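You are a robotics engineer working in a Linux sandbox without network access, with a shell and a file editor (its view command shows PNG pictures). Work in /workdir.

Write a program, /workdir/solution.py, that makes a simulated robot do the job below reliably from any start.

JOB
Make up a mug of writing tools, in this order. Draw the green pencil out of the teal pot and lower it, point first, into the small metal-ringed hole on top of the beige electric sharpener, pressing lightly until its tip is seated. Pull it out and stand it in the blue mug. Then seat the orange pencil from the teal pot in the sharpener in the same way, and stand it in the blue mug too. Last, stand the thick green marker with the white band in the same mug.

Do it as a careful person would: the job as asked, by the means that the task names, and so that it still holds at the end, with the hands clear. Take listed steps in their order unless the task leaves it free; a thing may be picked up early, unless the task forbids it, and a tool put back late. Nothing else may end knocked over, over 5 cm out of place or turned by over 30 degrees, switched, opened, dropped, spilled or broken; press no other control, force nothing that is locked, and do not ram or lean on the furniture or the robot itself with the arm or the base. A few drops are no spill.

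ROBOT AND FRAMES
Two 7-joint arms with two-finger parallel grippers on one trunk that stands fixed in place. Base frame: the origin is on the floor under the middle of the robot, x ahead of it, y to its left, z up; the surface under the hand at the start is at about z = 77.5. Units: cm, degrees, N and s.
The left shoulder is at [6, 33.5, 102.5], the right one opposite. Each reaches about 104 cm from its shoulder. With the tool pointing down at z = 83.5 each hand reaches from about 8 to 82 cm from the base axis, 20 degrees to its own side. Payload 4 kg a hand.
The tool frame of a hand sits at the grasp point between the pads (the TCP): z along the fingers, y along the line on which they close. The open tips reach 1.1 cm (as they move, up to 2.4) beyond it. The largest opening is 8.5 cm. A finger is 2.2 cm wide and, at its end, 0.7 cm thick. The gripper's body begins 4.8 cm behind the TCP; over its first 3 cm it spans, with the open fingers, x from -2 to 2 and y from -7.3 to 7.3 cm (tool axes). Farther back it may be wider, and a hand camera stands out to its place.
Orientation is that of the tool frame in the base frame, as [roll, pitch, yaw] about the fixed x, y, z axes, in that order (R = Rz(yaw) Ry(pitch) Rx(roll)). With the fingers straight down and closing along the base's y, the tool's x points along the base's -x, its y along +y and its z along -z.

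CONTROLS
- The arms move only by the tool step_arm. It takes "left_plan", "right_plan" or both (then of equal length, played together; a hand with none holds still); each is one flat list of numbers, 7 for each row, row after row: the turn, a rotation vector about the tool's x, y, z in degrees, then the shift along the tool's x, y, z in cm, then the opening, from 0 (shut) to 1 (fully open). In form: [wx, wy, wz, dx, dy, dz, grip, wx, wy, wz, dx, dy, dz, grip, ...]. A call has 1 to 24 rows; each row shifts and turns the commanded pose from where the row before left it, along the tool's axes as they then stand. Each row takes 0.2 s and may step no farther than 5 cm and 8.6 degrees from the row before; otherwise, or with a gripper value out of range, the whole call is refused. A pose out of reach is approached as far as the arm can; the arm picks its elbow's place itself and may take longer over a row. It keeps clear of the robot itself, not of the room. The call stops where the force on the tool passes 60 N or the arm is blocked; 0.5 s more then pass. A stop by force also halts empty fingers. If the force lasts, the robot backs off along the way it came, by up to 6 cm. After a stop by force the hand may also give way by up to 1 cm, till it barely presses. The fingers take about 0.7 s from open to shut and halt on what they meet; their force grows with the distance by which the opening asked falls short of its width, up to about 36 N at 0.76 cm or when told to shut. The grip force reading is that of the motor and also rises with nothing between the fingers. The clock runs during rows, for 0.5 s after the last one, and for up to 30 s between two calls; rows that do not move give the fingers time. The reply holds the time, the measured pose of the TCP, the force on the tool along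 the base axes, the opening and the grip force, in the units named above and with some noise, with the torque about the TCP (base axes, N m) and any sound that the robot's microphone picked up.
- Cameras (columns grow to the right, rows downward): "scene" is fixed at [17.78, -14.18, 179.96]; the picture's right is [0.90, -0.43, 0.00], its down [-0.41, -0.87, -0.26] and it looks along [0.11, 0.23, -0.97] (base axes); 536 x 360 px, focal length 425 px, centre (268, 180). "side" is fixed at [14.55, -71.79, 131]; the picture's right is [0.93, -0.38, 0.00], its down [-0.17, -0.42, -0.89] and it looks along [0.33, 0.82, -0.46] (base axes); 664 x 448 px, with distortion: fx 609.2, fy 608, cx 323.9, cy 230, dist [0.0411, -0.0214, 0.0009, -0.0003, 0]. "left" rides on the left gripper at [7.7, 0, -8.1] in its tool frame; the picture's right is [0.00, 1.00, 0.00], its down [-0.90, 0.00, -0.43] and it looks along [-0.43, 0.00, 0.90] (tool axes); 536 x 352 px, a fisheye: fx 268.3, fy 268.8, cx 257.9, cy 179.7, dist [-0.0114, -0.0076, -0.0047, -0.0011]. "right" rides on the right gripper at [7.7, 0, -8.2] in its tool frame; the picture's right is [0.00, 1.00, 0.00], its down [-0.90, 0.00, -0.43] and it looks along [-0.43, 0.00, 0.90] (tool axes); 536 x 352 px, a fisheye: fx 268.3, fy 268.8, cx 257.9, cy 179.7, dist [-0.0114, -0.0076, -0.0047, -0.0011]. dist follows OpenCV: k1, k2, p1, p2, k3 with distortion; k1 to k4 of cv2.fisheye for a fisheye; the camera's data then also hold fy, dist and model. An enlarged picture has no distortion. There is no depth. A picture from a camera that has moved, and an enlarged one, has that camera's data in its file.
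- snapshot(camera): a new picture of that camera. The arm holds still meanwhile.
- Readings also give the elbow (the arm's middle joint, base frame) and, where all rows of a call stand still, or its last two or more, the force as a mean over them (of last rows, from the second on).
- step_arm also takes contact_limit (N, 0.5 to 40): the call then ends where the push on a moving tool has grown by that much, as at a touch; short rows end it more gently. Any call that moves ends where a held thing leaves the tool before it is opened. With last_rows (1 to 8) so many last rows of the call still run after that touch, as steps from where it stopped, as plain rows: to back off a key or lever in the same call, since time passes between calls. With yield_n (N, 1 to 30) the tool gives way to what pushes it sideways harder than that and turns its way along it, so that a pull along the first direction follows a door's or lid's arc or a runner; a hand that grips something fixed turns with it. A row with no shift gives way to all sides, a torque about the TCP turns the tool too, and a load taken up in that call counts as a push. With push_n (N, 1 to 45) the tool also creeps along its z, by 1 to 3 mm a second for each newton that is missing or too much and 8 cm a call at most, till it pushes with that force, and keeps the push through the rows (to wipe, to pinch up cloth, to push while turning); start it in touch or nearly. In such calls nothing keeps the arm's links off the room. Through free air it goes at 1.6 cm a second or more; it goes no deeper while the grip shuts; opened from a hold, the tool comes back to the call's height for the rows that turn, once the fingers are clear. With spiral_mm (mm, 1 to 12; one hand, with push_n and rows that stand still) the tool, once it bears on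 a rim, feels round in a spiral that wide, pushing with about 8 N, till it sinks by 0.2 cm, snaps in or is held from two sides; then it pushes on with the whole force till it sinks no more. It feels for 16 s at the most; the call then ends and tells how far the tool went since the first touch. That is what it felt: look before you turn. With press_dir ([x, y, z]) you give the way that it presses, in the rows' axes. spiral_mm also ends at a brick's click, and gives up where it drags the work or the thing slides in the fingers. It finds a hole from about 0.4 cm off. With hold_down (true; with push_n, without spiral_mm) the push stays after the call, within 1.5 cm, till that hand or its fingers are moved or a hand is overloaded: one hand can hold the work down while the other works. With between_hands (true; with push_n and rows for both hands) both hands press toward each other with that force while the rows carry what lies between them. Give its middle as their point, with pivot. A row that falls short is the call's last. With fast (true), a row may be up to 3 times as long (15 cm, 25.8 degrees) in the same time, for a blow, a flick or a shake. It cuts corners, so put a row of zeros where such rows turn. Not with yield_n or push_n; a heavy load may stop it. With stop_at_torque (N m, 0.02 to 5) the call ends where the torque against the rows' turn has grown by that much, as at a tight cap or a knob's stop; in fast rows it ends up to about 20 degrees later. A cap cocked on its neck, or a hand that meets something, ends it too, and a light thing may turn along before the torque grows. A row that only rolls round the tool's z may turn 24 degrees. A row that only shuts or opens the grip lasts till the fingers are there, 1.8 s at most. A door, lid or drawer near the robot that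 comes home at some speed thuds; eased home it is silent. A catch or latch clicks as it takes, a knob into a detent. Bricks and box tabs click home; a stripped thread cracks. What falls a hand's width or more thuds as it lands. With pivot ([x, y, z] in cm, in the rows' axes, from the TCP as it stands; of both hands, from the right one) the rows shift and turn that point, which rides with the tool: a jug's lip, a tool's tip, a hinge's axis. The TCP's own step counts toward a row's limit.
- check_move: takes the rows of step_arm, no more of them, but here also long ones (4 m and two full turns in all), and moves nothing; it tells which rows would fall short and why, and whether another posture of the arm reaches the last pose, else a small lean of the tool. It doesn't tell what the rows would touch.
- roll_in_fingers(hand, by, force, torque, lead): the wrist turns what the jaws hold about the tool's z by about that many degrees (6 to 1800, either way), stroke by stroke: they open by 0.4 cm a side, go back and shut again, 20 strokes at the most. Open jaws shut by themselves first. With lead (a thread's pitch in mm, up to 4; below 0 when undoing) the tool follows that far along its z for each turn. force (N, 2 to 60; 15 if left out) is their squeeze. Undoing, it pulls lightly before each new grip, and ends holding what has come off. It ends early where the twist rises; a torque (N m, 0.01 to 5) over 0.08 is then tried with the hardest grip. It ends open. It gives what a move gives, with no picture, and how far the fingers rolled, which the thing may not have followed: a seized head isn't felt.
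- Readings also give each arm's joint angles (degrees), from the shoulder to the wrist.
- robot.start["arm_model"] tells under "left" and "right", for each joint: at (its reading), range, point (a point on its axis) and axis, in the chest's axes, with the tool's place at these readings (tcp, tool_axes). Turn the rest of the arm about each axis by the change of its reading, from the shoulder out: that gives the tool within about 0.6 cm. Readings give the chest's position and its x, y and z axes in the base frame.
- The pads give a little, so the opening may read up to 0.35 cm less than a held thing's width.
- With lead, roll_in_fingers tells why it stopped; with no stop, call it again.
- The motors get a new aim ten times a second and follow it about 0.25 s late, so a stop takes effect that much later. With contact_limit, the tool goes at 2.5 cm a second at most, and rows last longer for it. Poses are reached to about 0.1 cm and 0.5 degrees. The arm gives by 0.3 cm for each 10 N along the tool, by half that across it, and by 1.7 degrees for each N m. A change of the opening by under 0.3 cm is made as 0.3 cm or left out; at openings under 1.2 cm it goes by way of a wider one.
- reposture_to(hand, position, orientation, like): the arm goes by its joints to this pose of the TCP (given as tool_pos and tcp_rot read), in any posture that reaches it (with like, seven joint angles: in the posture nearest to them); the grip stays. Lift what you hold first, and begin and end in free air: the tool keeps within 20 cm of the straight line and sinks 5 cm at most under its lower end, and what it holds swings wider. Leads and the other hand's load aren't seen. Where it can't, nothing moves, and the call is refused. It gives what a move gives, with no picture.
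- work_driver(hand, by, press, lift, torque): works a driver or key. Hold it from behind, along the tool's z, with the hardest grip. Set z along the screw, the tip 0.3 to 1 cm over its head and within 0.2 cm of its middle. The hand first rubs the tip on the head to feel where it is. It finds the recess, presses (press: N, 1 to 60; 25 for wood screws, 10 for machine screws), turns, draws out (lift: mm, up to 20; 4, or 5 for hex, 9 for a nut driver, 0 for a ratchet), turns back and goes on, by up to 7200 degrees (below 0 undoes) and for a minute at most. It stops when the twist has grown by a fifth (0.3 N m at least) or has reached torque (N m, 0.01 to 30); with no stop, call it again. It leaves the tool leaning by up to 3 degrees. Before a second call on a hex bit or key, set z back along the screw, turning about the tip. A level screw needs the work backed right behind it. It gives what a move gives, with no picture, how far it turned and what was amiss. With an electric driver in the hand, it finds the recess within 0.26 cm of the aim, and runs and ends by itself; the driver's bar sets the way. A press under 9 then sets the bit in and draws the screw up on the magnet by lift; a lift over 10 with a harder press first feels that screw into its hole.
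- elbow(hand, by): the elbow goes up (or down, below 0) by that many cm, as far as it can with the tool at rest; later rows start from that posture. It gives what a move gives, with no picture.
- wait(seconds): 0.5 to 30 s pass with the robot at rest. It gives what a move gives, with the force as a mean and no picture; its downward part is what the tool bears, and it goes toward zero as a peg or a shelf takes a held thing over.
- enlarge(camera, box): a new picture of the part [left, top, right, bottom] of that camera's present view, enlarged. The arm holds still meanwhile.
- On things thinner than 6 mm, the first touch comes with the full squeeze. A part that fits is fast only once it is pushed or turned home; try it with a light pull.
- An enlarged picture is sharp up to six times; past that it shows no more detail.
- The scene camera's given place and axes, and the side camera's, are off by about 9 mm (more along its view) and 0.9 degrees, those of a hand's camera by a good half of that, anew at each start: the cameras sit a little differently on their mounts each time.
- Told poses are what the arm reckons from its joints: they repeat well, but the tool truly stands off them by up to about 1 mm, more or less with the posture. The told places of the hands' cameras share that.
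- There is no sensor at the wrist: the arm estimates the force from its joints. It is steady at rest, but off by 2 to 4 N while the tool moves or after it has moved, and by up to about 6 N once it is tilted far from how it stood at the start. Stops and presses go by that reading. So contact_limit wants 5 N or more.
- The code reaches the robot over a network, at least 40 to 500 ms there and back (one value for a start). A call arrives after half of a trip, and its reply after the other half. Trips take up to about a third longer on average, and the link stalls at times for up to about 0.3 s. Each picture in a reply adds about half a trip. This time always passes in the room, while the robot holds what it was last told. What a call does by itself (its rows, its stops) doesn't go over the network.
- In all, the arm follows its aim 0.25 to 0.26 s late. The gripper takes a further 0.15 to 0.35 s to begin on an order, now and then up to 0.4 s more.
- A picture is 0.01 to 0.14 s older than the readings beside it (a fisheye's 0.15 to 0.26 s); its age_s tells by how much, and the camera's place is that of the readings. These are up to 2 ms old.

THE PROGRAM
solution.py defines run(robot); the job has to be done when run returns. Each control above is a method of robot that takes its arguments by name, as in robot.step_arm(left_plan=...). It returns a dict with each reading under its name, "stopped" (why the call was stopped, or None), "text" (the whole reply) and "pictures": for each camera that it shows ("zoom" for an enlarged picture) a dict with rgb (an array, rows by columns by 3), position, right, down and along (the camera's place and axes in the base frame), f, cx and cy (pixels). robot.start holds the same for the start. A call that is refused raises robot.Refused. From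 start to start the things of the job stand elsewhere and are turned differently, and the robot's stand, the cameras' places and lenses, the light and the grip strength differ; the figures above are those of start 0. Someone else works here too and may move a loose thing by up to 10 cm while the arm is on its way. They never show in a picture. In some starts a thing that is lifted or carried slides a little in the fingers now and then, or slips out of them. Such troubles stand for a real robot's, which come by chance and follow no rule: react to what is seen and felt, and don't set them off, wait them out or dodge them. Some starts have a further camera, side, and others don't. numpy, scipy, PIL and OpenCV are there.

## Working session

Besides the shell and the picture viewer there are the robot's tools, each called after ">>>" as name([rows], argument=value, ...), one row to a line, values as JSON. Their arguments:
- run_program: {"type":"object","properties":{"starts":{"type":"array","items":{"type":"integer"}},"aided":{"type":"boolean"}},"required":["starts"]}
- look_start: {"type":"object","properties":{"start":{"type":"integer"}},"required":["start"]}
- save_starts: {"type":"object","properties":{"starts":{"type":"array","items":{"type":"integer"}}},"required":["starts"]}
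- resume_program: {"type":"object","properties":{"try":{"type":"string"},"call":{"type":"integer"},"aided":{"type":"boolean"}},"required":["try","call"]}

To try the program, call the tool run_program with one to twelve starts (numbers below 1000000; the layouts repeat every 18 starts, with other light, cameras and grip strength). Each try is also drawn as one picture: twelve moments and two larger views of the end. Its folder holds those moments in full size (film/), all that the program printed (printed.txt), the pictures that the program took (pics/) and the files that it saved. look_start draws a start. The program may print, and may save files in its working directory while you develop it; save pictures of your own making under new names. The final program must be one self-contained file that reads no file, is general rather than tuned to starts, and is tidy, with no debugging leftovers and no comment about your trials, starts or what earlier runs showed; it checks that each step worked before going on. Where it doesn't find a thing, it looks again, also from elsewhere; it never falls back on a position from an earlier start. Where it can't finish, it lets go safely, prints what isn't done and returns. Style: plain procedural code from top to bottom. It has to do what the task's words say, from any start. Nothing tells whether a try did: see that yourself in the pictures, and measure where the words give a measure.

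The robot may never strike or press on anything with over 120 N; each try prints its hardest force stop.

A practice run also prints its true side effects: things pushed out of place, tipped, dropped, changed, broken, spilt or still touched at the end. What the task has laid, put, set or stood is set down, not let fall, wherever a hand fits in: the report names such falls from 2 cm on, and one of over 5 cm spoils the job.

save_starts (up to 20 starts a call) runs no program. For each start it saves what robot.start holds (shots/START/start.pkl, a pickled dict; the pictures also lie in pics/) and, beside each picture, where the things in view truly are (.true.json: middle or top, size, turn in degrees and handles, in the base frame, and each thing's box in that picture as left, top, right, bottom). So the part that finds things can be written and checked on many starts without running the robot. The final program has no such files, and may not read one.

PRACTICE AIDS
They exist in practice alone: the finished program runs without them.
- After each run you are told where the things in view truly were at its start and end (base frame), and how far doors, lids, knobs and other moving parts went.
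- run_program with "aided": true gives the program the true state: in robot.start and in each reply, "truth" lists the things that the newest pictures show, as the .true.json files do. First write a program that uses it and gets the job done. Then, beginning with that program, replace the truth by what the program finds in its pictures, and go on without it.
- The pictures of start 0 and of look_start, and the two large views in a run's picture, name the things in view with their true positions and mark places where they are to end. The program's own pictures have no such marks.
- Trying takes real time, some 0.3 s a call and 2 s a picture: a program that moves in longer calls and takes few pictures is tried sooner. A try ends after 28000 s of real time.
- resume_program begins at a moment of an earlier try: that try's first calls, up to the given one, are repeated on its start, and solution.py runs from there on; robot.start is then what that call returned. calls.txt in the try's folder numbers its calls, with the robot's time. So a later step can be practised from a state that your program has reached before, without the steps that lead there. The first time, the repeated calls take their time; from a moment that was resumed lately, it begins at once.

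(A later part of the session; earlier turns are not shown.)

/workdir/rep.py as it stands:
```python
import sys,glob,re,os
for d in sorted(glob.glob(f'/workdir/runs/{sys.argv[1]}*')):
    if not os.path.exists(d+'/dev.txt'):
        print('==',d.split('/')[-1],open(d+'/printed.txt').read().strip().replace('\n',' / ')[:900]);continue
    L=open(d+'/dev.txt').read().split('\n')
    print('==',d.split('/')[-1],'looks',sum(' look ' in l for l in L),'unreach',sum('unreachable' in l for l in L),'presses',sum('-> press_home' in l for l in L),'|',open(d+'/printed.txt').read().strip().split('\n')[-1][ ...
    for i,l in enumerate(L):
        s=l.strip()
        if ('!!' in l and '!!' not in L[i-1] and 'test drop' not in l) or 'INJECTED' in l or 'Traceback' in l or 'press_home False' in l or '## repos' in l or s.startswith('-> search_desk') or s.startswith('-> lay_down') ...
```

>>> run_program(starts=[7209,7210,7211,7212,7213,7214,7215,7216,7217])

```text
start 7209: the program ran to its end; ended at 519 s after 340 calls; force stops 0; side effects: none; picture: runs/017_start7209/film.png
truly, at the start (base frame, cm): pencil middle [38.7, -7.0, 86.7], turned -36.0 degrees; pencil sharpener hole top [70.0, -3.0, 82.5], turned -90.0 degrees; mug blue top [23.9, 6.0, 78.2], turned -13.0 degrees; pencil middle [38.7, -3.0, 86.7], turned 36.0 degrees; marker middle [34.0, -15.5, 78.2], turned 180.0 degrees; pencil middle [35.0, -1.8, 86.7], turned 108.0 degrees; pencil middle [32.6, -5.0, 86.7], turned 180.0 degrees; pencil middle [35.0, -8.2, 86.7], turned -108.0 degrees; index card middle [50.5, 6.5, 77.5], turned -90.0 degrees; teal pencil pot middle [36.0, -5.0, 82.5], turned 180.0 degrees; store receipt middle [50.5, 20.5, 77.5], turned -88.0 degrees; mug middle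 [25.6, 5.6, 82.2], turned -13.0 degrees; seal embosser lever middle [69.1, 12.0, 83.8], turned to -0.0 degrees (shut 0.0, open 11.0); gift certificate middle [50.5, -8.0, 77.5], turned -92.0 degrees; time card middle [50.5, -22.5, 77.5], turned -87.0 degrees; pencil sharpener middle [70.0, -3.0, 82.5], turned -90.0 degrees
truly, at the end (base frame, cm): pencil middle [22.3, 3.3, 86.9], turned -63.0 degrees; pencil sharpener hole top [70.0, -3.0, 82.5], turned -90.0 degrees; mug blue top [23.9, 6.0, 78.2], turned -13.0 degrees; pencil middle [25.2, 3.1, 86.9], turned 134.0 degrees; marker middle [25.4, 7.8, 84.7], turned 136.0 degrees; pencil middle [46.8, -43.0, 77.8], turned 2.0 degrees; pencil middle [50.2, -43.0, 77.8], turned 178.0 degrees; pen middle [53.2, -43.0, 77.9], turned 0.0 degrees; parcel middle [32.0, -58.0, 81.0], turned -95.0 degrees; out tray middle [34.0, 74.0, 79.0], turned 0.0 degrees; thick envelope middle [53.0, 69.0, 77.8], turned -94.0 degrees; adding machine zero key middle [63.4, -40.5, 80.2], slid to -0.0 (shut 0.0, open 0.3); adding machine clear key middle [63.4, -37.4, 80.2], slid to -0.0 (shut 0.0, open 0.3); adding machine three key middle [66.4, -43.6, 80.9], slid to -0.0 (shut 0.0, open 0.3); adding machine total key middle [66.4, -46.7, 80.9], slid to -0.0 (shut 0.0, open 0.3); adding machine two key middle [66.4, -40.5, 80.9], slid to -0.0 (shut 0.0, open 0.3)
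truly, parts that move: seal embosser lever turns from 0 (shut) to 11 (open) degrees: -0 at the start, -0 to -0 on the way, -0 at the end; adding machine four key slides from 0 (shut) to 3 (open) mm: -0 at the start, -0 to -0 on the way, -0 at the end; adding machine one key slides from 0 (shut) to 3 (open) mm: -0 at the start, -0 to -0 on the way, -0 at the end; adding machine seven key slides from 0 (shut) to 3 (open) mm: -0 at the start, -0 to -0 on the way, -0 at the end; adding machine clear key slides from 0 (shut) to 3 (open) mm: -0 at the start, -0 to -0 on the way, -0 at the end; hole punch lever turns from 0 (shut) to 11 (open) degrees: -0 at the start, -0 to -0 on the way, -0 at the end; adding machine zero key slides from 0 (shut) to 3 (open) mm: -0 at the start, -0 to -0 on the way, -0 at the end; adding machine three key slides from 0 (shut) to 3 (open) mm: -0 at the start, -0 to -0 on the way, -0 at the end
Both pencils were seated in the sharpener, and all three things stand in the mug.

start 7210: the program ran to its end; ended at 617 s after 477 calls; force stops 0; side effects: none; picture: runs/017_start7210/film.png
truly, at the start (base frame, cm): pencil middle [38.7, -7.0, 86.7], turned -36.0 degrees; pencil sharpener hole top [70.0, -3.0, 82.5], turned -90.0 degrees; mug blue top [31.8, 38.8, 78.2], turned 54.0 degrees; pencil middle [38.7, -3.0, 86.7], turned 36.0 degrees; marker middle [34.0, -15.5, 78.2], turned 180.0 degrees; pencil middle [35.0, -8.2, 86.7], turned -108.0 degrees; pencil middle [35.0, -1.8, 86.7], turned 108.0 degrees; pencil middle [32.6, -5.0, 86.7], turned 180.0 degrees; store receipt middle [50.5, 20.5, 77.5], turned -88.0 degrees; index card middle [50.5, 6.5, 77.5], turned -90.0 degrees; teal pencil pot middle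 [36.0, -5.0, 82.5], turned 180.0 degrees; time card middle [50.5, -22.5, 77.5], turned -87.0 degrees; seal embosser lever middle [69.1, 12.0, 83.8], turned to -0.0 degrees (shut 0.0, open 11.0); gift certificate middle [50.5, -8.0, 77.5], turned -92.0 degrees; hole punch lever middle [68.4, 27.0, 83.3], turned to -0.0 degrees (shut 0.0, open 11.0); expense card middle [50.5, 35.0, 77.5], turned -93.0 degrees
truly, at the end (base frame, cm): pencil middle [33.3, 41.6, 86.9], turned 155.0 degrees; pencil sharpener hole top [70.0, -3.0, 82.5], turned -90.0 degrees; mug blue top [31.8, 38.8, 78.2], turned 54.0 degrees; pencil middle [34.8, 37.8, 86.9], turned 48.0 degrees; marker middle [30.1, 37.3, 84.7], turned 76.0 degrees; pencil middle [46.8, -43.0, 77.8], turned 2.0 degrees; pencil middle [50.2, -43.0, 77.8], turned 178.0 degrees; pen middle [53.2, -43.0, 77.9], turned 0.0 degrees; out tray middle [34.0, 74.0, 79.0], turned 0.0 degrees; parcel middle [32.0, -58.0, 81.0], turned -95.0 degrees; thick envelope middle [53.0, 69.0, 77.8], turned -94.0 degrees; adding machine zero key middle [63.4, -40.5, 80.2], slid to -0.0 (shut 0.0, open 0.3); adding machine clear key middle [63.4, -37.4, 80.2], slid to -0.0 (shut 0.0, open 0.3); adding machine three key middle [66.4, -43.6, 80.9], slid to -0.0 (shut 0.0, open 0.3); adding machine total key middle [66.4, -46.7, 80.9], slid to -0.0 (shut 0.0, open 0.3); adding machine two key middle [66.4, -40.5, 80.9], slid to -0.0 (shut 0.0, open 0.3)
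truly, parts that move: seal embosser lever turns from 0 (shut) to 11 (open) degrees: -0 at the start, -0 to -0 on the way, -0 at the end; hole punch lever turns from 0 (shut) to 11 (open) degrees: -0 at the start, -0 to -0 on the way, -0 at the end; adding machine clear key slides from 0 (shut) to 3 (open) mm: -0 at the start, -0 to -0 on the way, -0 at the end; adding machine four key slides from 0 (shut) to 3 (open) mm: -0 at the start, -0 to -0 on the way, -0 at the end; adding machine one key slides from 0 (shut) to 3 (open) mm: -0 at the start, -0 to -0 on the way, -0 at the end; adding machine seven key slides from 0 (shut) to 3 (open) mm: -0 at the start, -0 to -0 on the way, -0 at the end; stapler lever turns from 0 (shut) to 11 (open) degrees: -0 at the start, -0 to -0 on the way, -0 at the end; adding machine zero key slides from 0 (shut) to 3 (open) mm: -0 at the start, -0 to -0 on the way, -0 at the end
green pencil: stopped in row 12 (right hand): the held thing left the tool; the commanded pose is now the measured one
green pencil: the green pencil seemed to have slid and was measured again
Both pencils were seated in the sharpener, and all three things stand in the mug.

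start 7211: the program ran to its end; ended at 452 s after 324 calls; force stops 0; side effects: none; picture: runs/017_start7211/film.png
truly, at the start (base frame, cm): pencil middle [43.7, -7.0, 86.7], turned -36.0 degrees; pencil sharpener hole top [75.0, -3.0, 82.5], turned -90.0 degrees; mug blue top [34.6, 19.7, 78.2], turned -1.0 degrees; pencil middle [43.7, -3.0, 86.7], turned 36.0 degrees; marker middle [39.0, -15.5, 78.2], turned 180.0 degrees; pencil middle [40.0, -8.2, 86.7], turned -108.0 degrees; time card middle [55.5, -22.5, 77.5], turned -87.0 degrees; pencil middle [37.6, -5.0, 86.7], turned 180.0 degrees; pencil middle [40.0, -1.8, 86.7], turned 108.0 degrees; pencil middle [51.8, -43.0, 77.8], turned 2.0 degrees; teal pencil pot middle [41.0, -5.0, 82.5], turned 180.0 degrees; pencil middle [55.2, -43.0, 77.8], turned 178.0 degrees; mug middle [36.4, 19.7, 82.2], turned -1.0 degrees; pen middle [58.2, -43.0, 77.9], turned 0.0 degrees; gift certificate middle [55.5, -8.0, 77.5], turned -92.0 degrees; adding machine clear key middle [68.4, -37.4, 80.2], slid to -0.0 (shut 0.0, open 0.3)
truly, at the end (base frame, cm): pencil middle [31.5, 20.1, 86.8], turned -46.0 degrees; pencil sharpener hole top [75.0, -3.0, 82.5], turned -90.0 degrees; mug blue top [34.6, 19.7, 78.2], turned -1.0 degrees; pencil middle [33.5, 16.8, 86.9], turned 64.0 degrees; marker middle [36.9, 20.2, 84.7], turned 105.0 degrees; parcel middle [37.0, -58.0, 81.0], turned -95.0 degrees; pencil middle [51.8, -43.0, 77.8], turned 2.0 degrees; out tray middle [39.0, 74.0, 79.0], turned 0.0 degrees; pencil middle [55.2, -43.0, 77.8], turned 178.0 degrees; pen middle [58.2, -43.0, 77.9], turned 0.0 degrees; thick envelope middle [58.0, 69.0, 77.8], turned -94.0 degrees;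 adding machine zero key middle [68.4, -40.5, 80.2], slid to -0.0 (shut 0.0, open 0.3)
truly, parts that move: adding machine clear key slides from 0 (shut) to 3 (open) mm: -0 at the start, -0 to -0 on the way, -0 at the end; adding machine zero key slides from 0 (shut) to 3 (open) mm: -0 at the start, -0 to -0 on the way, -0 at the end; seal embosser lever turns from 0 (shut) to 11 (open) degrees: -0 at the start, -0 to -0 on the way, -0 at the end; adding machine four key slides from 0 (shut) to 3 (open) mm: -0 at the start, -0 to -0 on the way, -0 at the end; adding machine seven key slides from 0 (shut) to 3 (open) mm: -0 at the start, -0 to -0 on the way, -0 at the end; adding machine one key slides from 0 (shut) to 3 (open) mm: -0 at the start, -0 to -0 on the way, -0 at the end; adding machine five key slides from 0 (shut) to 3 (open) mm: -0 at the start, -0 to -0 on the way, -0 at the end; hole punch lever turns from 0 (shut) to 11 (open) degrees: -0 at the start, -0 to -0 on the way, -0 at the end
Both pencils were seated in the sharpener, and all three things stand in the mug.

start 7212: the program ran to its end; ended at 558 s after 392 calls; force stops 0; side effects: none; picture: runs/017_start7212/film.png
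truly, at the start (base frame, cm): pencil middle [38.7, -7.0, 86.7], turned -36.0 degrees; pencil sharpener hole top [70.0, -3.0, 82.5], turned -90.0 degrees; mug blue top [26.2, 23.0, 78.2], turned -99.0 degrees; pencil middle [38.7, -3.0, 86.7], turned 36.0 degrees; marker middle [34.0, -15.5, 78.2], turned 180.0 degrees; pencil middle [35.0, -8.2, 86.7], turned -108.0 degrees; pencil middle [32.6, -5.0, 86.7], turned 180.0 degrees; pencil middle [35.0, -1.8, 86.7], turned 108.0 degrees; mug middle [25.9, 21.2, 82.2], turned -99.0 degrees; teal pencil pot middle [36.0, -5.0, 82.5], turned 180.0 degrees; store receipt middle [50.5, 20.5, 77.5], turned -88.0 degrees; time card middle [50.5, -22.5, 77.5], turned -87.0 degrees; index card middle [50.5, 6.5, 77.5], turned -90.0 degrees; gift certificate middle [50.5, -8.0, 77.5], turned -92.0 degrees; expense card middle [50.5, 35.0, 77.5], turned -93.0 degrees; seal embosser lever middle [69.1, 12.0, 83.8], turned to -0.0 degrees (shut 0.0, open 11.0)
truly, at the end (base frame, cm): pencil middle [23.1, 22.9, 86.8], turned 20.0 degrees; pencil sharpener hole top [70.0, -3.0, 82.5], turned -90.0 degrees; mug blue top [26.2, 23.0, 78.2], turned -99.0 degrees; pencil middle [25.5, 20.0, 86.9], turned 72.0 degrees; marker middle [28.5, 23.6, 84.7], turned 115.0 degrees; pencil middle [46.8, -43.0, 77.8], turned 2.0 degrees; pencil middle [50.2, -43.0, 77.8], turned 178.0 degrees; pen middle [53.2, -43.0, 77.9], turned 0.0 degrees; out tray middle [34.0, 74.0, 79.0], turned 0.0 degrees; parcel middle [32.0, -58.0, 81.0], turned -95.0 degrees; thick envelope middle [53.0, 69.0, 77.8], turned -94.0 degrees; adding machine zero key middle [63.4, -40.5, 80.2], slid to -0.0 (shut 0.0, open 0.3); adding machine clear key middle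 [63.4, -37.4, 80.2], slid to -0.0 (shut 0.0, open 0.3); adding machine three key middle [66.4, -43.6, 80.9], slid to -0.0 (shut 0.0, open 0.3); adding machine total key middle [66.4, -46.7, 80.9], slid to -0.0 (shut 0.0, open 0.3); adding machine two key middle [66.4, -40.5, 80.9], slid to -0.0 (shut 0.0, open 0.3)
truly, parts that move: seal embosser lever turns from 0 (shut) to 11 (open) degrees: -0 at the start, -0 to -0 on the way, -0 at the end; adding machine four key slides from 0 (shut) to 3 (open) mm: -0 at the start, -0 to -0 on the way, -0 at the end; adding machine one key slides from 0 (shut) to 3 (open) mm: -0 at the start, -0 to -0 on the way, -0 at the end; adding machine seven key slides from 0 (shut) to 3 (open) mm: -0 at the start, -0 to -0 on the way, -0 at the end; adding machine clear key slides from 0 (shut) to 3 (open) mm: -0 at the start, -0 to -0 on the way, -0 at the end; hole punch lever turns from 0 (shut) to 11 (open) degrees: -0 at the start, -0 to -0 on the way, -0 at the end; adding machine zero key slides from 0 (shut) to 3 (open) mm: -0 at the start, -0 to -0 on the way, -0 at the end; adding machine three key slides from 0 (shut) to 3 (open) mm: -0 at the start, -0 to -0 on the way, -0 at the end
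green pencil: stopped in row 12 (right hand): the held thing left the tool; the commanded pose is now the measured one
Both pencils were seated in the sharpener, and all three things stand in the mug.

start 7213: the program ran to its end; ended at 426 s after 319 calls; force stops 0; side effects: none; picture: runs/017_start7213/film.png
truly, at the start (base frame, cm): pencil middle [38.7, -2.0, 86.7], turned -36.0 degrees; mug blue top [33.3, 42.7, 78.2], turned -93.0 degrees; pencil middle [38.7, 2.0, 86.7], turned 36.0 degrees; marker middle [34.0, -10.5, 78.2], turned 180.0 degrees; pencil middle [35.0, -3.2, 86.7], turned -108.0 degrees; pencil middle [32.6, 0.0, 86.7], turned 180.0 degrees; pencil middle [35.0, 3.2, 86.7], turned 108.0 degrees; teal pencil pot middle [36.0, 0.0, 82.5], turned 180.0 degrees; time card middle [50.5, -17.5, 77.5], turned -87.0 degrees; gift certificate middle [50.5, -3.0, 77.5], turned -92.0 degrees; store receipt middle [50.5, 25.5, 77.5], turned -88.0 degrees; index card middle [50.5, 11.5, 77.5], turned -90.0 degrees; mug middle [33.2, 40.9, 82.2], turned -93.0 degrees; pencil sharpener middle [70.0, 2.0, 82.5], turned -90.0 degrees; adding machine clear key middle [63.4, -32.3, 80.2], slid to -0.0 (shut 0.0, open 0.3); pencil middle [46.8, -38.0, 77.8], turned 2.0 degrees
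truly, at the end (base frame, cm): pencil middle [30.3, 43.6, 86.9], turned -73.0 degrees; mug blue top [33.3, 42.7, 78.2], turned -93.0 degrees; pencil middle [31.3, 40.3, 86.9], turned 45.0 degrees; marker middle [35.4, 41.9, 84.7], turned 89.0 degrees; parcel middle [32.0, -53.0, 81.0], turned -95.0 degrees; pencil middle [46.8, -38.0, 77.8], turned 2.0 degrees; pencil middle [50.2, -38.0, 77.8], turned 178.0 degrees; pen middle [53.2, -38.0, 77.9], turned 0.0 degrees; thick envelope middle [53.0, 74.0, 77.8], turned -94.0 degrees; adding machine total key middle [66.4, -41.7, 80.9], slid to -0.0 (shut 0.0, open 0.3); out tray middle [34.0, 79.0, 79.0], turned 0.0 degrees; adding machine zero key middle [63.4, -35.4, 80.2], slid to -0.0 (shut 0.0, open 0.3); adding machine three key middle [66.4, -38.6, 80.9], slid to -0.0 (shut 0.0, open 0.3); fuel receipt middle [51.0, 54.0, 77.5], turned -86.0 degrees; adding machine two key middle [66.4, -35.5, 80.9], slid to -0.0 (shut 0.0, open 0.3); adding machine clear key middle [63.4, -32.3, 80.2], slid to -0.0 (shut 0.0, open 0.3)
truly, parts that move: adding machine clear key slides from 0 (shut) to 3 (open) mm: -0 at the start, -0 to -0 on the way, -0 at the end; adding machine one key slides from 0 (shut) to 3 (open) mm: -0 at the start, -0 to -0 on the way, -0 at the end; adding machine zero key slides from 0 (shut) to 3 (open) mm: -0 at the start, -0 to -0 on the way, -0 at the end; seal embosser lever turns from 0 (shut) to 11 (open) degrees: -0 at the start, -0 to -0 on the way, -0 at the end; adding machine four key slides from 0 (shut) to 3 (open) mm: -0 at the start, -0 to -0 on the way, -0 at the end; adding machine seven key slides from 0 (shut) to 3 (open) mm: -0 at the start, -0 to -0 on the way, -0 at the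 end; adding machine five key slides from 0 (shut) to 3 (open) mm: -0 at the start, -0 to -0 on the way, -0 at the end; adding machine two key slides from 0 (shut) to 3 (open) mm: -0 at the start, -0 to -0 on the way, -0 at the end
Both pencils were seated in the sharpener, and all three things stand in the mug.

start 7214: the program ran to its end; ended at 590 s after 504 calls; force stops 0; side effects: pencil was pushed out of place; pencil was pushed out of place; picture: runs/017_start7214/film.png
truly, at the start (base frame, cm): pencil middle [38.7, -2.0, 86.7], turned -36.0 degrees; mug blue top [28.2, 14.7, 78.2], turned 140.0 degrees; pencil middle [38.7, 2.0, 86.7], turned 36.0 degrees; marker middle [34.0, -10.5, 78.2], turned 180.0 degrees; pencil middle [35.0, -3.2, 86.7], turned -108.0 degrees; pencil middle [35.0, 3.2, 86.7], turned 108.0 degrees; pencil middle [32.6, 0.0, 86.7], turned 180.0 degrees; time card middle [50.5, -17.5, 77.5], turned -87.0 degrees; mug middle [26.8, 15.8, 82.2], turned 140.0 degrees; teal pencil pot middle [36.0, 0.0, 82.5], turned 180.0 degrees; index card middle [50.5, 11.5, 77.5], turned -90.0 degrees; store receipt middle [50.5, 25.5, 77.5], turned -88.0 degrees; gift certificate middle [50.5, -3.0, 77.5], turned -92.0 degrees; seal embosser lever middle [69.1, 17.0, 83.8], turned to -0.0 degrees (shut 0.0, open 11.0); pencil middle [46.8, -38.0, 77.8], turned 2.0 degrees; pencil middle [50.2, -38.0, 77.8], turned 178.0 degrees
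truly, at the end (base frame, cm): pencil middle [27.9, 17.8, 86.9], turned -48.0 degrees; mug blue top [28.2, 14.7, 78.2], turned 140.0 degrees; pencil middle [31.2, 15.5, 86.9], turned 21.0 degrees; marker middle [26.5, 13.2, 84.7], turned 88.0 degrees; parcel middle [32.0, -53.0, 81.0], turned -95.0 degrees; pencil middle [46.8, -38.0, 77.8], turned 2.0 degrees; pencil middle [50.2, -38.0, 77.8], turned 178.0 degrees; pen middle [53.2, -38.0, 77.9], turned 0.0 degrees; thick envelope middle [53.0, 74.0, 77.8], turned -94.0 degrees; out tray middle [34.0, 79.0, 79.0], turned 0.0 degrees; adding machine total key middle [66.4, -41.7, 80.9], slid to -0.0 (shut 0.0, open 0.3); adding machine zero key middle [63.4, -35.5, 80.2], slid to -0.0 (shut 0.0, open 0.3); fuel receipt middle [51.0, 54.0, 77.5], turned -86.0 degrees; adding machine three key middle [66.4, -38.6, 80.9], slid to -0.0 (shut 0.0, open 0.3); adding machine two key middle [66.4, -35.5, 80.9], slid to -0.0 (shut 0.0, open 0.3); adding machine clear key middle [63.4, -32.4, 80.2], slid to -0.0 (shut 0.0, open 0.3)
truly, parts that move: seal embosser lever turns from 0 (shut) to 11 (open) degrees: -0 at the start, -0 to -0 on the way, -0 at the end; adding machine clear key slides from 0 (shut) to 3 (open) mm: -0 at the start, -0 to -0 on the way, -0 at the end; adding machine one key slides from 0 (shut) to 3 (open) mm: -0 at the start, -0 to -0 on the way, -0 at the end; adding machine zero key slides from 0 (shut) to 3 (open) mm: -0 at the start, -0 to -0 on the way, -0 at the end; adding machine four key slides from 0 (shut) to 3 (open) mm: -0 at the start, -0 to -0 on the way, -0 at the end; adding machine seven key slides from 0 (shut) to 3 (open) mm: -0 at the start, -0 to -0 on the way, -0 at the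 end; adding machine five key slides from 0 (shut) to 3 (open) mm: -0 at the start, -0 to -0 on the way, -0 at the end; adding machine two key slides from 0 (shut) to 3 (open) mm: -0 at the start, -0 to -0 on the way, -0 at the end
orange pencil: the fingers missed the orange pencil
orange pencil: the fingers missed the orange pencil
orange pencil: the fingers missed the orange pencil
orange pencil: the fingers missed the orange pencil
orange pencil: the fingers missed the orange pencil
orange pencil: the fingers missed the orange pencil
orange pencil: the fingers missed the orange pencil
Both pencils were seated in the sharpener, and all three things stand in the mug.

start 7215: the program ran to its end; ended at 449 s after 313 calls; force stops 0; side effects: none; picture: runs/017_start7215/film.png
truly, at the start (base frame, cm): pencil middle [43.7, -7.0, 86.7], turned -36.0 degrees; pencil sharpener hole top [75.0, -3.0, 82.5], turned -90.0 degrees; mug blue top [39.5, 10.0, 78.2], turned 53.0 degrees; pencil middle [43.7, -3.0, 86.7], turned 36.0 degrees; marker middle [39.0, -15.5, 78.2], turned 180.0 degrees; pencil middle [40.0, -8.2, 86.7], turned -108.0 degrees; pencil middle [37.6, -5.0, 86.7], turned 180.0 degrees; pencil middle [40.0, -1.8, 86.7], turned 108.0 degrees; mug middle [40.6, 11.4, 82.2], turned 53.0 degrees; teal pencil pot middle [41.0, -5.0, 82.5], turned 180.0 degrees; time card middle [55.5, -22.5, 77.5], turned -87.0 degrees; gift certificate middle [55.5, -8.0, 77.5], turned -92.0 degrees; store receipt middle [55.5, 20.5, 77.5], turned -88.0 degrees; index card middle [55.5, 6.5, 77.5], turned -90.0 degrees; pencil middle [51.8, -43.0, 77.8], turned 2.0 degrees; pencil middle [55.2, -43.0, 77.8], turned 178.0 degrees
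truly, at the end (base frame, cm): pencil middle [39.9, 13.1, 86.9], turned -66.0 degrees; pencil sharpener hole top [75.0, -3.0, 82.5], turned -90.0 degrees; mug blue top [39.5, 10.0, 78.2], turned 53.0 degrees; pencil middle [36.4, 10.2, 86.8], turned 75.0 degrees; marker middle [39.9, 7.7, 84.7], turned 130.0 degrees; parcel middle [37.0, -58.0, 81.0], turned -95.0 degrees; pencil middle [51.8, -43.0, 77.8], turned 2.0 degrees; out tray middle [39.0, 74.0, 79.0], turned 0.0 degrees; pencil middle [55.2, -43.0, 77.8], turned 178.0 degrees; pen middle [58.2, -43.0, 77.9], turned 0.0 degrees; thick envelope middle [58.0, 69.0, 77.8], turned -94.0 degrees
truly, parts that move: seal embosser lever turns from 0 (shut) to 11 (open) degrees: -0 at the start, -0 to -0 on the way, -0 at the end; adding machine four key slides from 0 (shut) to 3 (open) mm: -0 at the start, -0 to -0 on the way, -0 at the end; adding machine seven key slides from 0 (shut) to 3 (open) mm: -0 at the start, -0 to -0 on the way, -0 at the end; adding machine one key slides from 0 (shut) to 3 (open) mm: -0 at the start, -0 to -0 on the way, -0 at the end; adding machine clear key slides from 0 (shut) to 3 (open) mm: -0 at the start, -0 to -0 on the way, -0 at the end; hole punch lever turns from 0 (shut) to 11 (open) degrees: -0 at the start, -0 to -0 on the way, -0 at the end; adding machine zero key slides from 0 (shut) to 3 (open) mm: -0 at the start, -0 to -0 on the way, -0 at the end
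Both pencils were seated in the sharpener, and all three things stand in the mug.

start 7216: the program ran to its end; ended at 537 s after 330 calls; force stops 0; side effects: none; picture: runs/017_start7216/film.png
truly, at the start (base frame, cm): pencil middle [38.7, -12.0, 86.7], turned -36.0 degrees; pencil sharpener hole top [70.0, -8.0, 82.5], turned -90.0 degrees; mug blue top [27.4, 27.6, 78.2], turned 161.0 degrees; pencil middle [38.7, -8.0, 86.7], turned 36.0 degrees; marker middle [34.0, -20.5, 78.2], turned 180.0 degrees; pencil middle [34.9, -13.2, 86.7], turned -108.0 degrees; pencil middle [35.0, -6.8, 86.7], turned 108.0 degrees; pencil middle [32.6, -10.0, 86.7], turned 180.0 degrees; store receipt middle [50.5, 15.5, 77.5], turned -88.0 degrees; index card middle [50.5, 1.5, 77.5], turned -90.0 degrees; mug middle [25.7, 28.2, 82.2], turned 161.0 degrees; expense card middle [50.5, 30.0, 77.5], turned -93.0 degrees; teal pencil pot middle [36.0, -10.0, 82.5], turned 180.0 degrees; seal embosser lever middle [69.1, 7.0, 83.8], turned to -0.0 degrees (shut 0.0, open 11.0); hole punch lever middle [68.4, 22.0, 83.3], turned to -0.0 degrees (shut 0.0, open 11.0); gift certificate middle [50.5, -13.0, 77.5], turned -92.0 degrees
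truly, at the end (base frame, cm): pencil middle [24.3, 28.0, 86.9], turned -37.0 degrees; pencil sharpener hole top [70.0, -8.0, 82.5], turned -90.0 degrees; mug blue top [27.4, 27.6, 78.2], turned 161.0 degrees; pencil middle [26.1, 24.8, 86.9], turned 59.0 degrees; marker middle [29.7, 27.9, 84.7], turned 92.0 degrees; pencil middle [46.8, -48.0, 77.8], turned 2.0 degrees; out tray middle [34.0, 69.0, 79.0], turned 0.0 degrees; pencil middle [50.2, -48.0, 77.8], turned 178.0 degrees; pen middle [53.2, -48.0, 77.9], turned 0.0 degrees; thick envelope middle [53.0, 64.0, 77.8], turned -94.0 degrees; adding machine zero key middle [63.4, -45.5, 80.2], slid to -0.0 (shut 0.0, open 0.3); adding machine clear key middle [63.4, -42.4, 80.2], slid to -0.0 (shut 0.0, open 0.3); adding machine two key middle [66.4, -45.5, 80.9], slid to -0.0 (shut 0.0, open 0.3); adding machine one key middle [66.4, -42.4, 80.9], slid to -0.0 (shut 0.0, open 0.3); adding machine three key middle [66.4, -48.6, 80.9], slid to -0.0 (shut 0.0, open 0.3); parcel middle [32.0, -63.0, 81.0], turned -95.0 degrees
truly, parts that move: seal embosser lever turns from 0 (shut) to 11 (open) degrees: -0 at the start, -0 to -0 on the way, -0 at the end; hole punch lever turns from 0 (shut) to 11 (open) degrees: -0 at the start, -0 to -0 on the way, -0 at the end; adding machine seven key slides from 0 (shut) to 3 (open) mm: -0 at the start, -0 to -0 on the way, -0 at the end; adding machine four key slides from 0 (shut) to 3 (open) mm: -0 at the start, -0 to -0 on the way, -0 at the end; adding machine one key slides from 0 (shut) to 3 (open) mm: -0 at the start, -0 to -0 on the way, -0 at the end; adding machine clear key slides from 0 (shut) to 3 (open) mm: -0 at the start, -0 to -0 on the way, -0 at the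 end; adding machine zero key slides from 0 (shut) to 3 (open) mm: -0 at the start, -0 to -0 on the way, -0 at the end; stapler lever turns from 0 (shut) to 11 (open) degrees: -0 at the start, -0 to -0 on the way, -0 at the end
Both pencils were seated in the sharpener, and all three things stand in the mug.

start 7217: the program ran to its end; ended at 392 s after 317 calls; force stops 0; side effects: none; picture: runs/017_start7217/film.png
truly, at the start (base frame, cm): pencil middle [38.7, -7.0, 86.7], turned -36.0 degrees; pencil sharpener hole top [70.0, -3.0, 82.5], turned -90.0 degrees; mug blue top [30.2, 21.6, 78.2], turned 119.0 degrees; pencil middle [38.7, -3.0, 86.7], turned 36.0 degrees; marker middle [34.0, -15.5, 78.2], turned 180.0 degrees; store receipt middle [50.5, 20.5, 77.5], turned -88.0 degrees; hole punch lever middle [68.4, 27.0, 83.3], turned to -0.0 degrees (shut 0.0, open 11.0); pencil middle [35.0, -8.2, 86.7], turned -108.0 degrees; seal embosser lever middle [69.1, 12.0, 83.8], turned to -0.0 degrees (shut 0.0, open 11.0); expense card middle [50.5, 35.0, 77.5], turned -93.0 degrees; mug middle [29.4, 23.2, 82.2], turned 119.0 degrees; index card middle [50.5, 6.5, 77.5], turned -90.0 degrees; pencil middle [32.6, -5.0, 86.7], turned 180.0 degrees; pencil middle [35.0, -1.8, 86.7], turned 108.0 degrees; hole punch middle [68.3, 27.0, 81.2], turned -90.0 degrees; seal embosser middle [68.3, 12.0, 82.5], turned -90.0 degrees
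truly, at the end (base frame, cm): pencil middle [27.1, 22.1, 86.9], turned -33.0 degrees; pencil sharpener hole top [70.0, -3.0, 82.5], turned -90.0 degrees; mug blue top [30.2, 21.6, 78.2], turned 119.0 degrees; pencil middle [29.3, 18.6, 86.9], turned 69.0 degrees; marker middle [32.3, 22.6, 84.7], turned 112.0 degrees; pencil middle [46.8, -43.0, 77.8], turned 2.0 degrees; pencil middle [50.2, -43.0, 77.8], turned 178.0 degrees; pen middle [53.2, -43.0, 77.9], turned 0.0 degrees; parcel middle [32.0, -58.0, 81.0], turned -95.0 degrees; out tray middle [34.0, 74.0, 79.0], turned 0.0 degrees; thick envelope middle [53.0, 69.0, 77.8], turned -94.0 degrees; adding machine zero key middle [63.4, -40.5, 80.2], slid to -0.0 (shut 0.0, open 0.3); adding machine clear key middle [63.4, -37.4, 80.2], slid to -0.0 (shut 0.0, open 0.3); adding machine three key middle [66.4, -43.6, 80.9], slid to -0.0 (shut 0.0, open 0.3); adding machine total key middle [66.4, -46.7, 80.9], slid to -0.0 (shut 0.0, open 0.3); adding machine two key middle [66.4, -40.5, 80.9], slid to -0.0 (shut 0.0, open 0.3)
truly, parts that move: hole punch lever turns from 0 (shut) to 11 (open) degrees: -0 at the start, -0 to -0 on the way, -0 at the end; seal embosser lever turns from 0 (shut) to 11 (open) degrees: -0 at the start, -0 to -0 on the way, -0 at the end; adding machine clear key slides from 0 (shut) to 3 (open) mm: -0 at the start, -0 to -0 on the way, -0 at the end; adding machine four key slides from 0 (shut) to 3 (open) mm: -0 at the start, -0 to -0 on the way, -0 at the end; adding machine one key slides from 0 (shut) to 3 (open) mm: -0 at the start, -0 to -0 on the way, -0 at the end; adding machine seven key slides from 0 (shut) to 3 (open) mm: -0 at the start, -0 to -0 on the way, -0 at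 the end; adding machine zero key slides from 0 (shut) to 3 (open) mm: -0 at the start, -0 to -0 on the way, -0 at the end; adding machine total key slides from 0 (shut) to 3 (open) mm: -0 at the start, -0 to -0 on the way, -0 at the end
Both pencils were seated in the sharpener, and all three things stand in the mug.
```

```bash
cd /workdir && python3 rep.py 017 | cut -c1-170; grep -n "orange" runs/017_start7214/dev.txt | head -5; awk 'NR>=165 && NR<=260' runs/017_start7214/dev.txt | cut -c1-200
```

```text
== 017_start7209 looks 65 unreach 25 presses 2 | Both pencils were seated in the sharpener, and all three things stand 
   299 -> search_desk [[33.97 -8.72 78.25] [-0. -1.  0.]]
   318 -> take_lying True
   329 ## reposture_to [  15    8  -11   80  -19   78 -124] [41.94, -4.97, 117.51] t 446.0 None
== 017_start7210 looks 96 unreach 1 presses 2 | Both pencils were seated in the sharpener, and all three things stand 
   149 !! stand_in Setback('stopped in row 12 (right hand): the held thing left the tool; the commanded pose is now the measured one')
   201 -> search_desk [[57.78  7.84 77.87] [-0.82 -0.58  0.01]]
   221 -> take_lying False
   227 -> lay_down [45.   10.7  77.91]
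   248 -> search_desk [[51.71  5.06 77.95] [-0.76  0.64 -0.  ]]
   268 -> take_lying True
   284 !! stand_in Setback('the green pencil seemed to have slid and was measured again')
   461 -> search_desk [[34.04 -8.74 78.25] [-0. -1.  0.]]
   481 -> take_lying True
== 017_start7211 looks 65 unreach 3 presses 2 | Both pencils were seated in the sharpener, and all three things stand 
   307 -> search_desk [[39.17 -8.73 78.25] [-0. -1.  0.]]
   327 -> take_lying True
== 017_start7212 looks 79 unreach 1 presses 2 | Both pencils were seated in the sharpener, and all three things stand 
   129 !! stand_in Setback('stopped in row 12 (right hand): the held thing left the tool; the commanded pose is now the measured one')
   178 -> search_desk [[52.43 -0.2  77.75] [-0.36 -0.93  0.  ]]
   198 -> take_lying True
   201 ## reposture_to [  12    8  -14   80  -19   78 -124] [42.03, -5.04, 117.48] t 270.0 None
   378 -> search_desk [[33.89 -8.87 78.25] [-0. -1.  0.]]
   398 -> take_lying True
== 017_start7213 looks 65 unreach 1 presses 2 | Both pencils were seated in the sharpener, and all three things stand 
   302 -> search_desk [[34.08 -3.83 78.25] [-0. -1.  0.]]
   322 -> take_lying True
== 017_start7214 looks 102 unreach 1 presses 2 | Both pencils were seated in the sharpener, and all three things stand 
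   208 !! close_on Setback('the fingers missed the orange pencil')
   239 !! close_on Setback('the fingers missed the orange pencil')
   270 !! close_on Setback('the fingers missed the orange pencil')
   301 !! close_on Setback('the fingers missed the orange pencil')
   332 !! close_on Setback('the fingers missed the orange pencil')
   362 !! close_on Setback('the fingers missed the orange pencil')
   393 !! close_on Setback('the fingers missed the orange pencil')
   533 -> search_desk [[34.11 -3.77 78.25] [-0. -1.  0.]]
   552 -> take_lying True
== 017_start7215 looks 65 unreach 3 presses 2 | Both pencils were seated in the sharpener, and all three things stand 
   298 -> search_desk [[38.88 -8.72 78.25] [-0. -1.  0.]]
   318 -> take_lying True
== 017_start7216 looks 67 unreach 1 presses 2 | Both pencils were seated in the sharpener, and all three things stand 
   316 -> search_desk [[ 33.81 -13.66  78.25] [-0. -1.  0.]]
   336 -> take_lying True
== 017_start7217 looks 65 unreach 1 presses 2 | Both pencils were seated in the sharpener, and all three things stand 
   298 -> search_desk [[33.89 -8.73 78.25] [-0. -1.  0.]]
   317 -> take_lying True
177: bring_to_mug orange pencil [marker green pencil] [pot]
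178:   locate orange pencil [pot] [36.12 -0.39 87.5 ]
195:   draw_out orange pencil [[37.57  1.   78.03] [0.14 0.11 0.98]]
202:     close_on orange pencil [[37.57  1.   78.03] [0.14 0.11 0.98]] [9.00 13.50]
208:       !! close_on Setback('the fingers missed the orange pencil')
       mv r 6 [ 32.52   8.13 105.76] az124 t14 [ 66  22  26  80 -24  79 -93] w 8.49 t 176.8 
       look 30 right
       -> find_cup [[28.2  14.63 87.  ] 0.96]
       ## elbow [ 66  22  26  80 -24  79 -94] [32.49, 8.12, 105.75] t 178.9 None
       mv r 6 [ 37.61  12.47 104.69] az167 t22 [ 50  44  14  45 -27 104 -56] w 8.49 t 181.0 
       look 31 right
       -> find_cup [[28.24 14.7  87.  ] 1.03]
     -> inspect [[view view view] [[27.83 19.78 95.13]]]
        pencils [28.19 14.66 87.  ] [array([-0.4,  5.1,  8.4])]
     -> find_standing [[28.2  16.17 78.21] [-0.02  0.2   0.98]]
   -> locate [mug [[28.2  16.17 78.21] [-0.02  0.2   0.98]]]
 -> bring_to_mug True
 bring_to_mug orange pencil [marker green pencil] [pot]
   locate orange pencil [pot] [36.12 -0.39 87.5 ]
     inspect pot 0
       mv r 15 [ 31.67  -9.04 105.12] az63 t22 [  68   -9   29  117   -6   51 -152] w 8.49 t 185.8 
       look 32 right
       -> find_cup [[35.85 -0.28 87.5 ] 1.38]
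       ## elbow [  68   -9   29  117   -6   51 -152] [31.7, -9.05, 105.1] t 187.9 None
       mv r 6 [ 38.34  -7.81 106.33] az106 t14 [ 61  13  43  93 -24  78 -87] w 8.49 t 189.8 
       look 33 right
       -> find_cup [[35.85 -0.24 87.5 ] 1.23]
       ## elbow [ 62  13  43  94 -24  77 -88] [38.31, -7.79, 106.35] t 191.8 None
       mv r 6 [ 44.54  -5.32 105.19] az150 t22 [ 40  33  31  67 -31 100 -43] w 8.49 t 194.1 
       look 34 right
       -> find_cup [[36.67 -0.17 87.5 ] 1.17]
     -> inspect [[view view view] [[40.04  2.82 95.06] [35.57  4.61 95.06] [34.74 -5.5  94.5 ] [35.42 -4.7  95.14]]]
        pencils [36.12 -0.23 87.5 ] [array([3.9, 3. , 7.9]), array([-0.6,  4.8,  7.9]), array([-1.4, -5.3,  7.3]), array([-0.7, -4.5,  7.9])]
     -> find_standing [[37.57  1.   78.03] [0.14 0.11 0.98]]
   -> locate [pot [[37.57  1.   78.03] [0.14 0.11 0.98]]]
   draw_out orange pencil [[37.57  1.   78.03] [0.14 0.11 0.98]]
     mv r 2 [ 44.54  -5.32 105.2 ] az150 t22 [ 40  33  31  67 -31 100 -43] w 3.61 t 197.1 
     ## elbow [ 35  32  20  67 -26  98 -47] [44.57, -5.3, 105.17] t 198.3 None
     mv r 4 [42.56  1.54 99.58] az152 t36 [ 35  43  18  65 -38 100 -63] w 3.61 t 199.8 
     look 35 right
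     -> seen_aside [0.11 view [[38.92  1.97 87.89] [39.75  2.59 93.6 ]]]
     mv r 16 [39.67  2.59 92.59] az152 t35 [ 38  44  17  76 -38  88 -58] w 3.61 t 204.7 
     close_on orange pencil [[37.57  1.   78.03] [0.14 0.11 0.98]] [9.00 13.50]
       mv r 2 [39.66  2.59 92.6 ] az151 t35 [ 38  44  17  77 -38  87 -58] w 0.76 t 206.3 
       look 36 right
       -> seen_aside [inf view None]
       mv r 2 [39.65  2.59 92.59] az151 t35 [ 38  44  17  77 -38  87 -58] w 3.61 t 209.1 
       mv r 7 [41.75  1.45 98.87] az151 t35 [ 35  41  17  68 -37  97 -62] w 3.61 t 211.0 
       !! close_on Setback('the fingers missed the orange pencil')
     !! draw_out Setback('the fingers missed the orange pencil')
   locate orange pencil [pot] [36.12 -0.39 87.5 ]
     inspect pot 0
       mv r 12 [ 31.78  -8.82 105.27] az64 t22 [  57   -8   20  116   -9   51 -149] w 3.61 t 214.1 
       mv r 2 [ 31.8   -8.76 105.22] az64 t22 [  57   -8   20  116   -9   52 -149] w 8.49 t 216.1 
       look 37 right
       -> find_cup [[35.82 -0.36 87.5 ] 1.25]
       mv r 6 [ 38.31  -7.69 106.33] az107 t14 [ 49  12  26  93 -20  76 -92] w 8.49 t 219.1 
       look 38 right
       -> find_cup [[36.1  -0.18 87.5 ] 1.26]
       ## elbow [ 49  12  26  93 -20  76 -92] [38.32, -7.69, 106.32] t 221.1 None
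       mv r 6 [ 44.51  -5.08 105.1 ] az150 t22 [ 35  32  19  67 -26  98 -47] w 8.49 t 223.1 
       look 39 right
       -> find_cup [[36.74 -0.04 87.5 ] 1.13]
     -> inspect [[view view view] [[42.96  0.76 92.31] [36.95 -6.61 92.6 ] [40.11  2.92 95.01] [35.55  4.68 95.04]]]
        pencils [36.22 -0.19 87.5 ] [array([6.7, 1. , 5.1]), array([ 0.7, -6.4,  5.4]), array([3.9, 3.1, 7.8]), array([-0.7,  4.9,  7.8])]
     -> find_standing [[37.55  1.03 78.01] [0.15 0.11 0.98]]
   -> locate [pot [[37.55  1.03 78.01] [0.15 0.11 0.98]]]
   draw_out orange pencil [[37.55  1.03 78.01] [0.15 0.11 0.98]]
     mv r 2 [ 44.51  -5.08 105.1 ] az150 t22 [ 35  32  19  67 -26  98 -47] w 3.63 t 226.0 
     mv r 4 [42.64  1.71 99.62] az152 t35 [ 35  43  18  64 -38 100 -64] w 3.63 t 227.4 
     look 40 right
     -> seen_aside [0.14 view [[38.98  2.06 88.16] [39.8   2.68 93.56]]]
     mv r 16 [39.79  2.58 92.54] az152 t35 [ 37  44  16  76 -38  88 -59] w 3.63 t 232.4 
     close_on orange pencil [[37.55  1.03 78.01] [0.15 0.11 0.98]] [9.00 13.50]
       mv r 2 [39.79  2.57 92.56] az152 t35 [ 37  44  16  76 -38  88 -59] w 0.76 t 233.9 
       look 41 right
       -> seen_aside [inf view None]
       mv r 2 [39.79  2.57 92.56] az152 t35 [ 37  44  16  76 -38  88 -59] w 3.61 t 236.7 
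       mv r 7 [41.87  1.44 98.82] az152 t35 [ 36  42  18  67 -38  98 -62] w 3.61 t 238.7 
       !! close_on Setback('the fingers missed the orange pencil')
     !! draw_out Setback('the fingers missed the orange pencil')
   locate orange pencil [pot] [36.12 -0.39 87.5 ]
     inspect pot 0
       mv r 12 [ 31.84  -8.8  105.18] az64 t22 [  57   -8   21  116  -10   51 -148] w 3.61 t 241.8 
       mv r 2 [ 31.87  -8.8  105.16] az64 t22 [  57   -8   21  116  -10   51 -148] w 8.51 t 243.8 
       look 42 right
       -> find_cup [[35.84 -0.4  87.5 ] 1.27]
       mv r 6 [ 38.39  -7.55 106.34] az107 t14 [ 49  12  26  92 -20  76 -92] w 8.51 t 246.9 
       look 43 right
       -> find_cup [[36.12 -0.15 87.5 ] 1.22]
       ## elbow [ 49  12  26  93 -20  76 -92] [38.41, -7.56, 106.31] t 248.9 None
       mv r 6 [ 44.63  -5.04 105.14] az149 t22 [ 34  32  19  67 -26  97 -47] w 8.51 t 250.8 
       look 44 right
       -> find_cup [[36.51 -0.47 87.5 ] 1.13]
     -> inspect [[view view view] [[35.52  4.67 95.07] [40.19  2.96 95.02] [43.01  0.77 92.32] [38.7  -6.39 92.3 ]]]
        pencils [36.16 -0.34 87.5 ] [array([-0.6,  5. ,  7.9]), array([4. , 3.3, 7.8]), array([6.9, 1.1, 5.1]), array([ 2.5, -6. ,  5.1])]
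     -> find_standing [[37.54  1.01 78.03] [0.15 0.11 0.98]]
   -> locate [pot [[37.54  1.01 78.03] [0.15 0.11 0.98]]]
   draw_out orange pencil [[37.54  1.01 78.03] [0.15 0.11 0.98]]
     mv r 2 [ 44.61  -5.07 105.17] az149 t22 [ 34  32  19  67 -26  97 -48] w 3.63 t 253.9 
     mv r 4 [42.79  1.74 99.58] az153 t35 [ 35  44  17  63 -37 101 -64] w 3.63 t 255.3 
```

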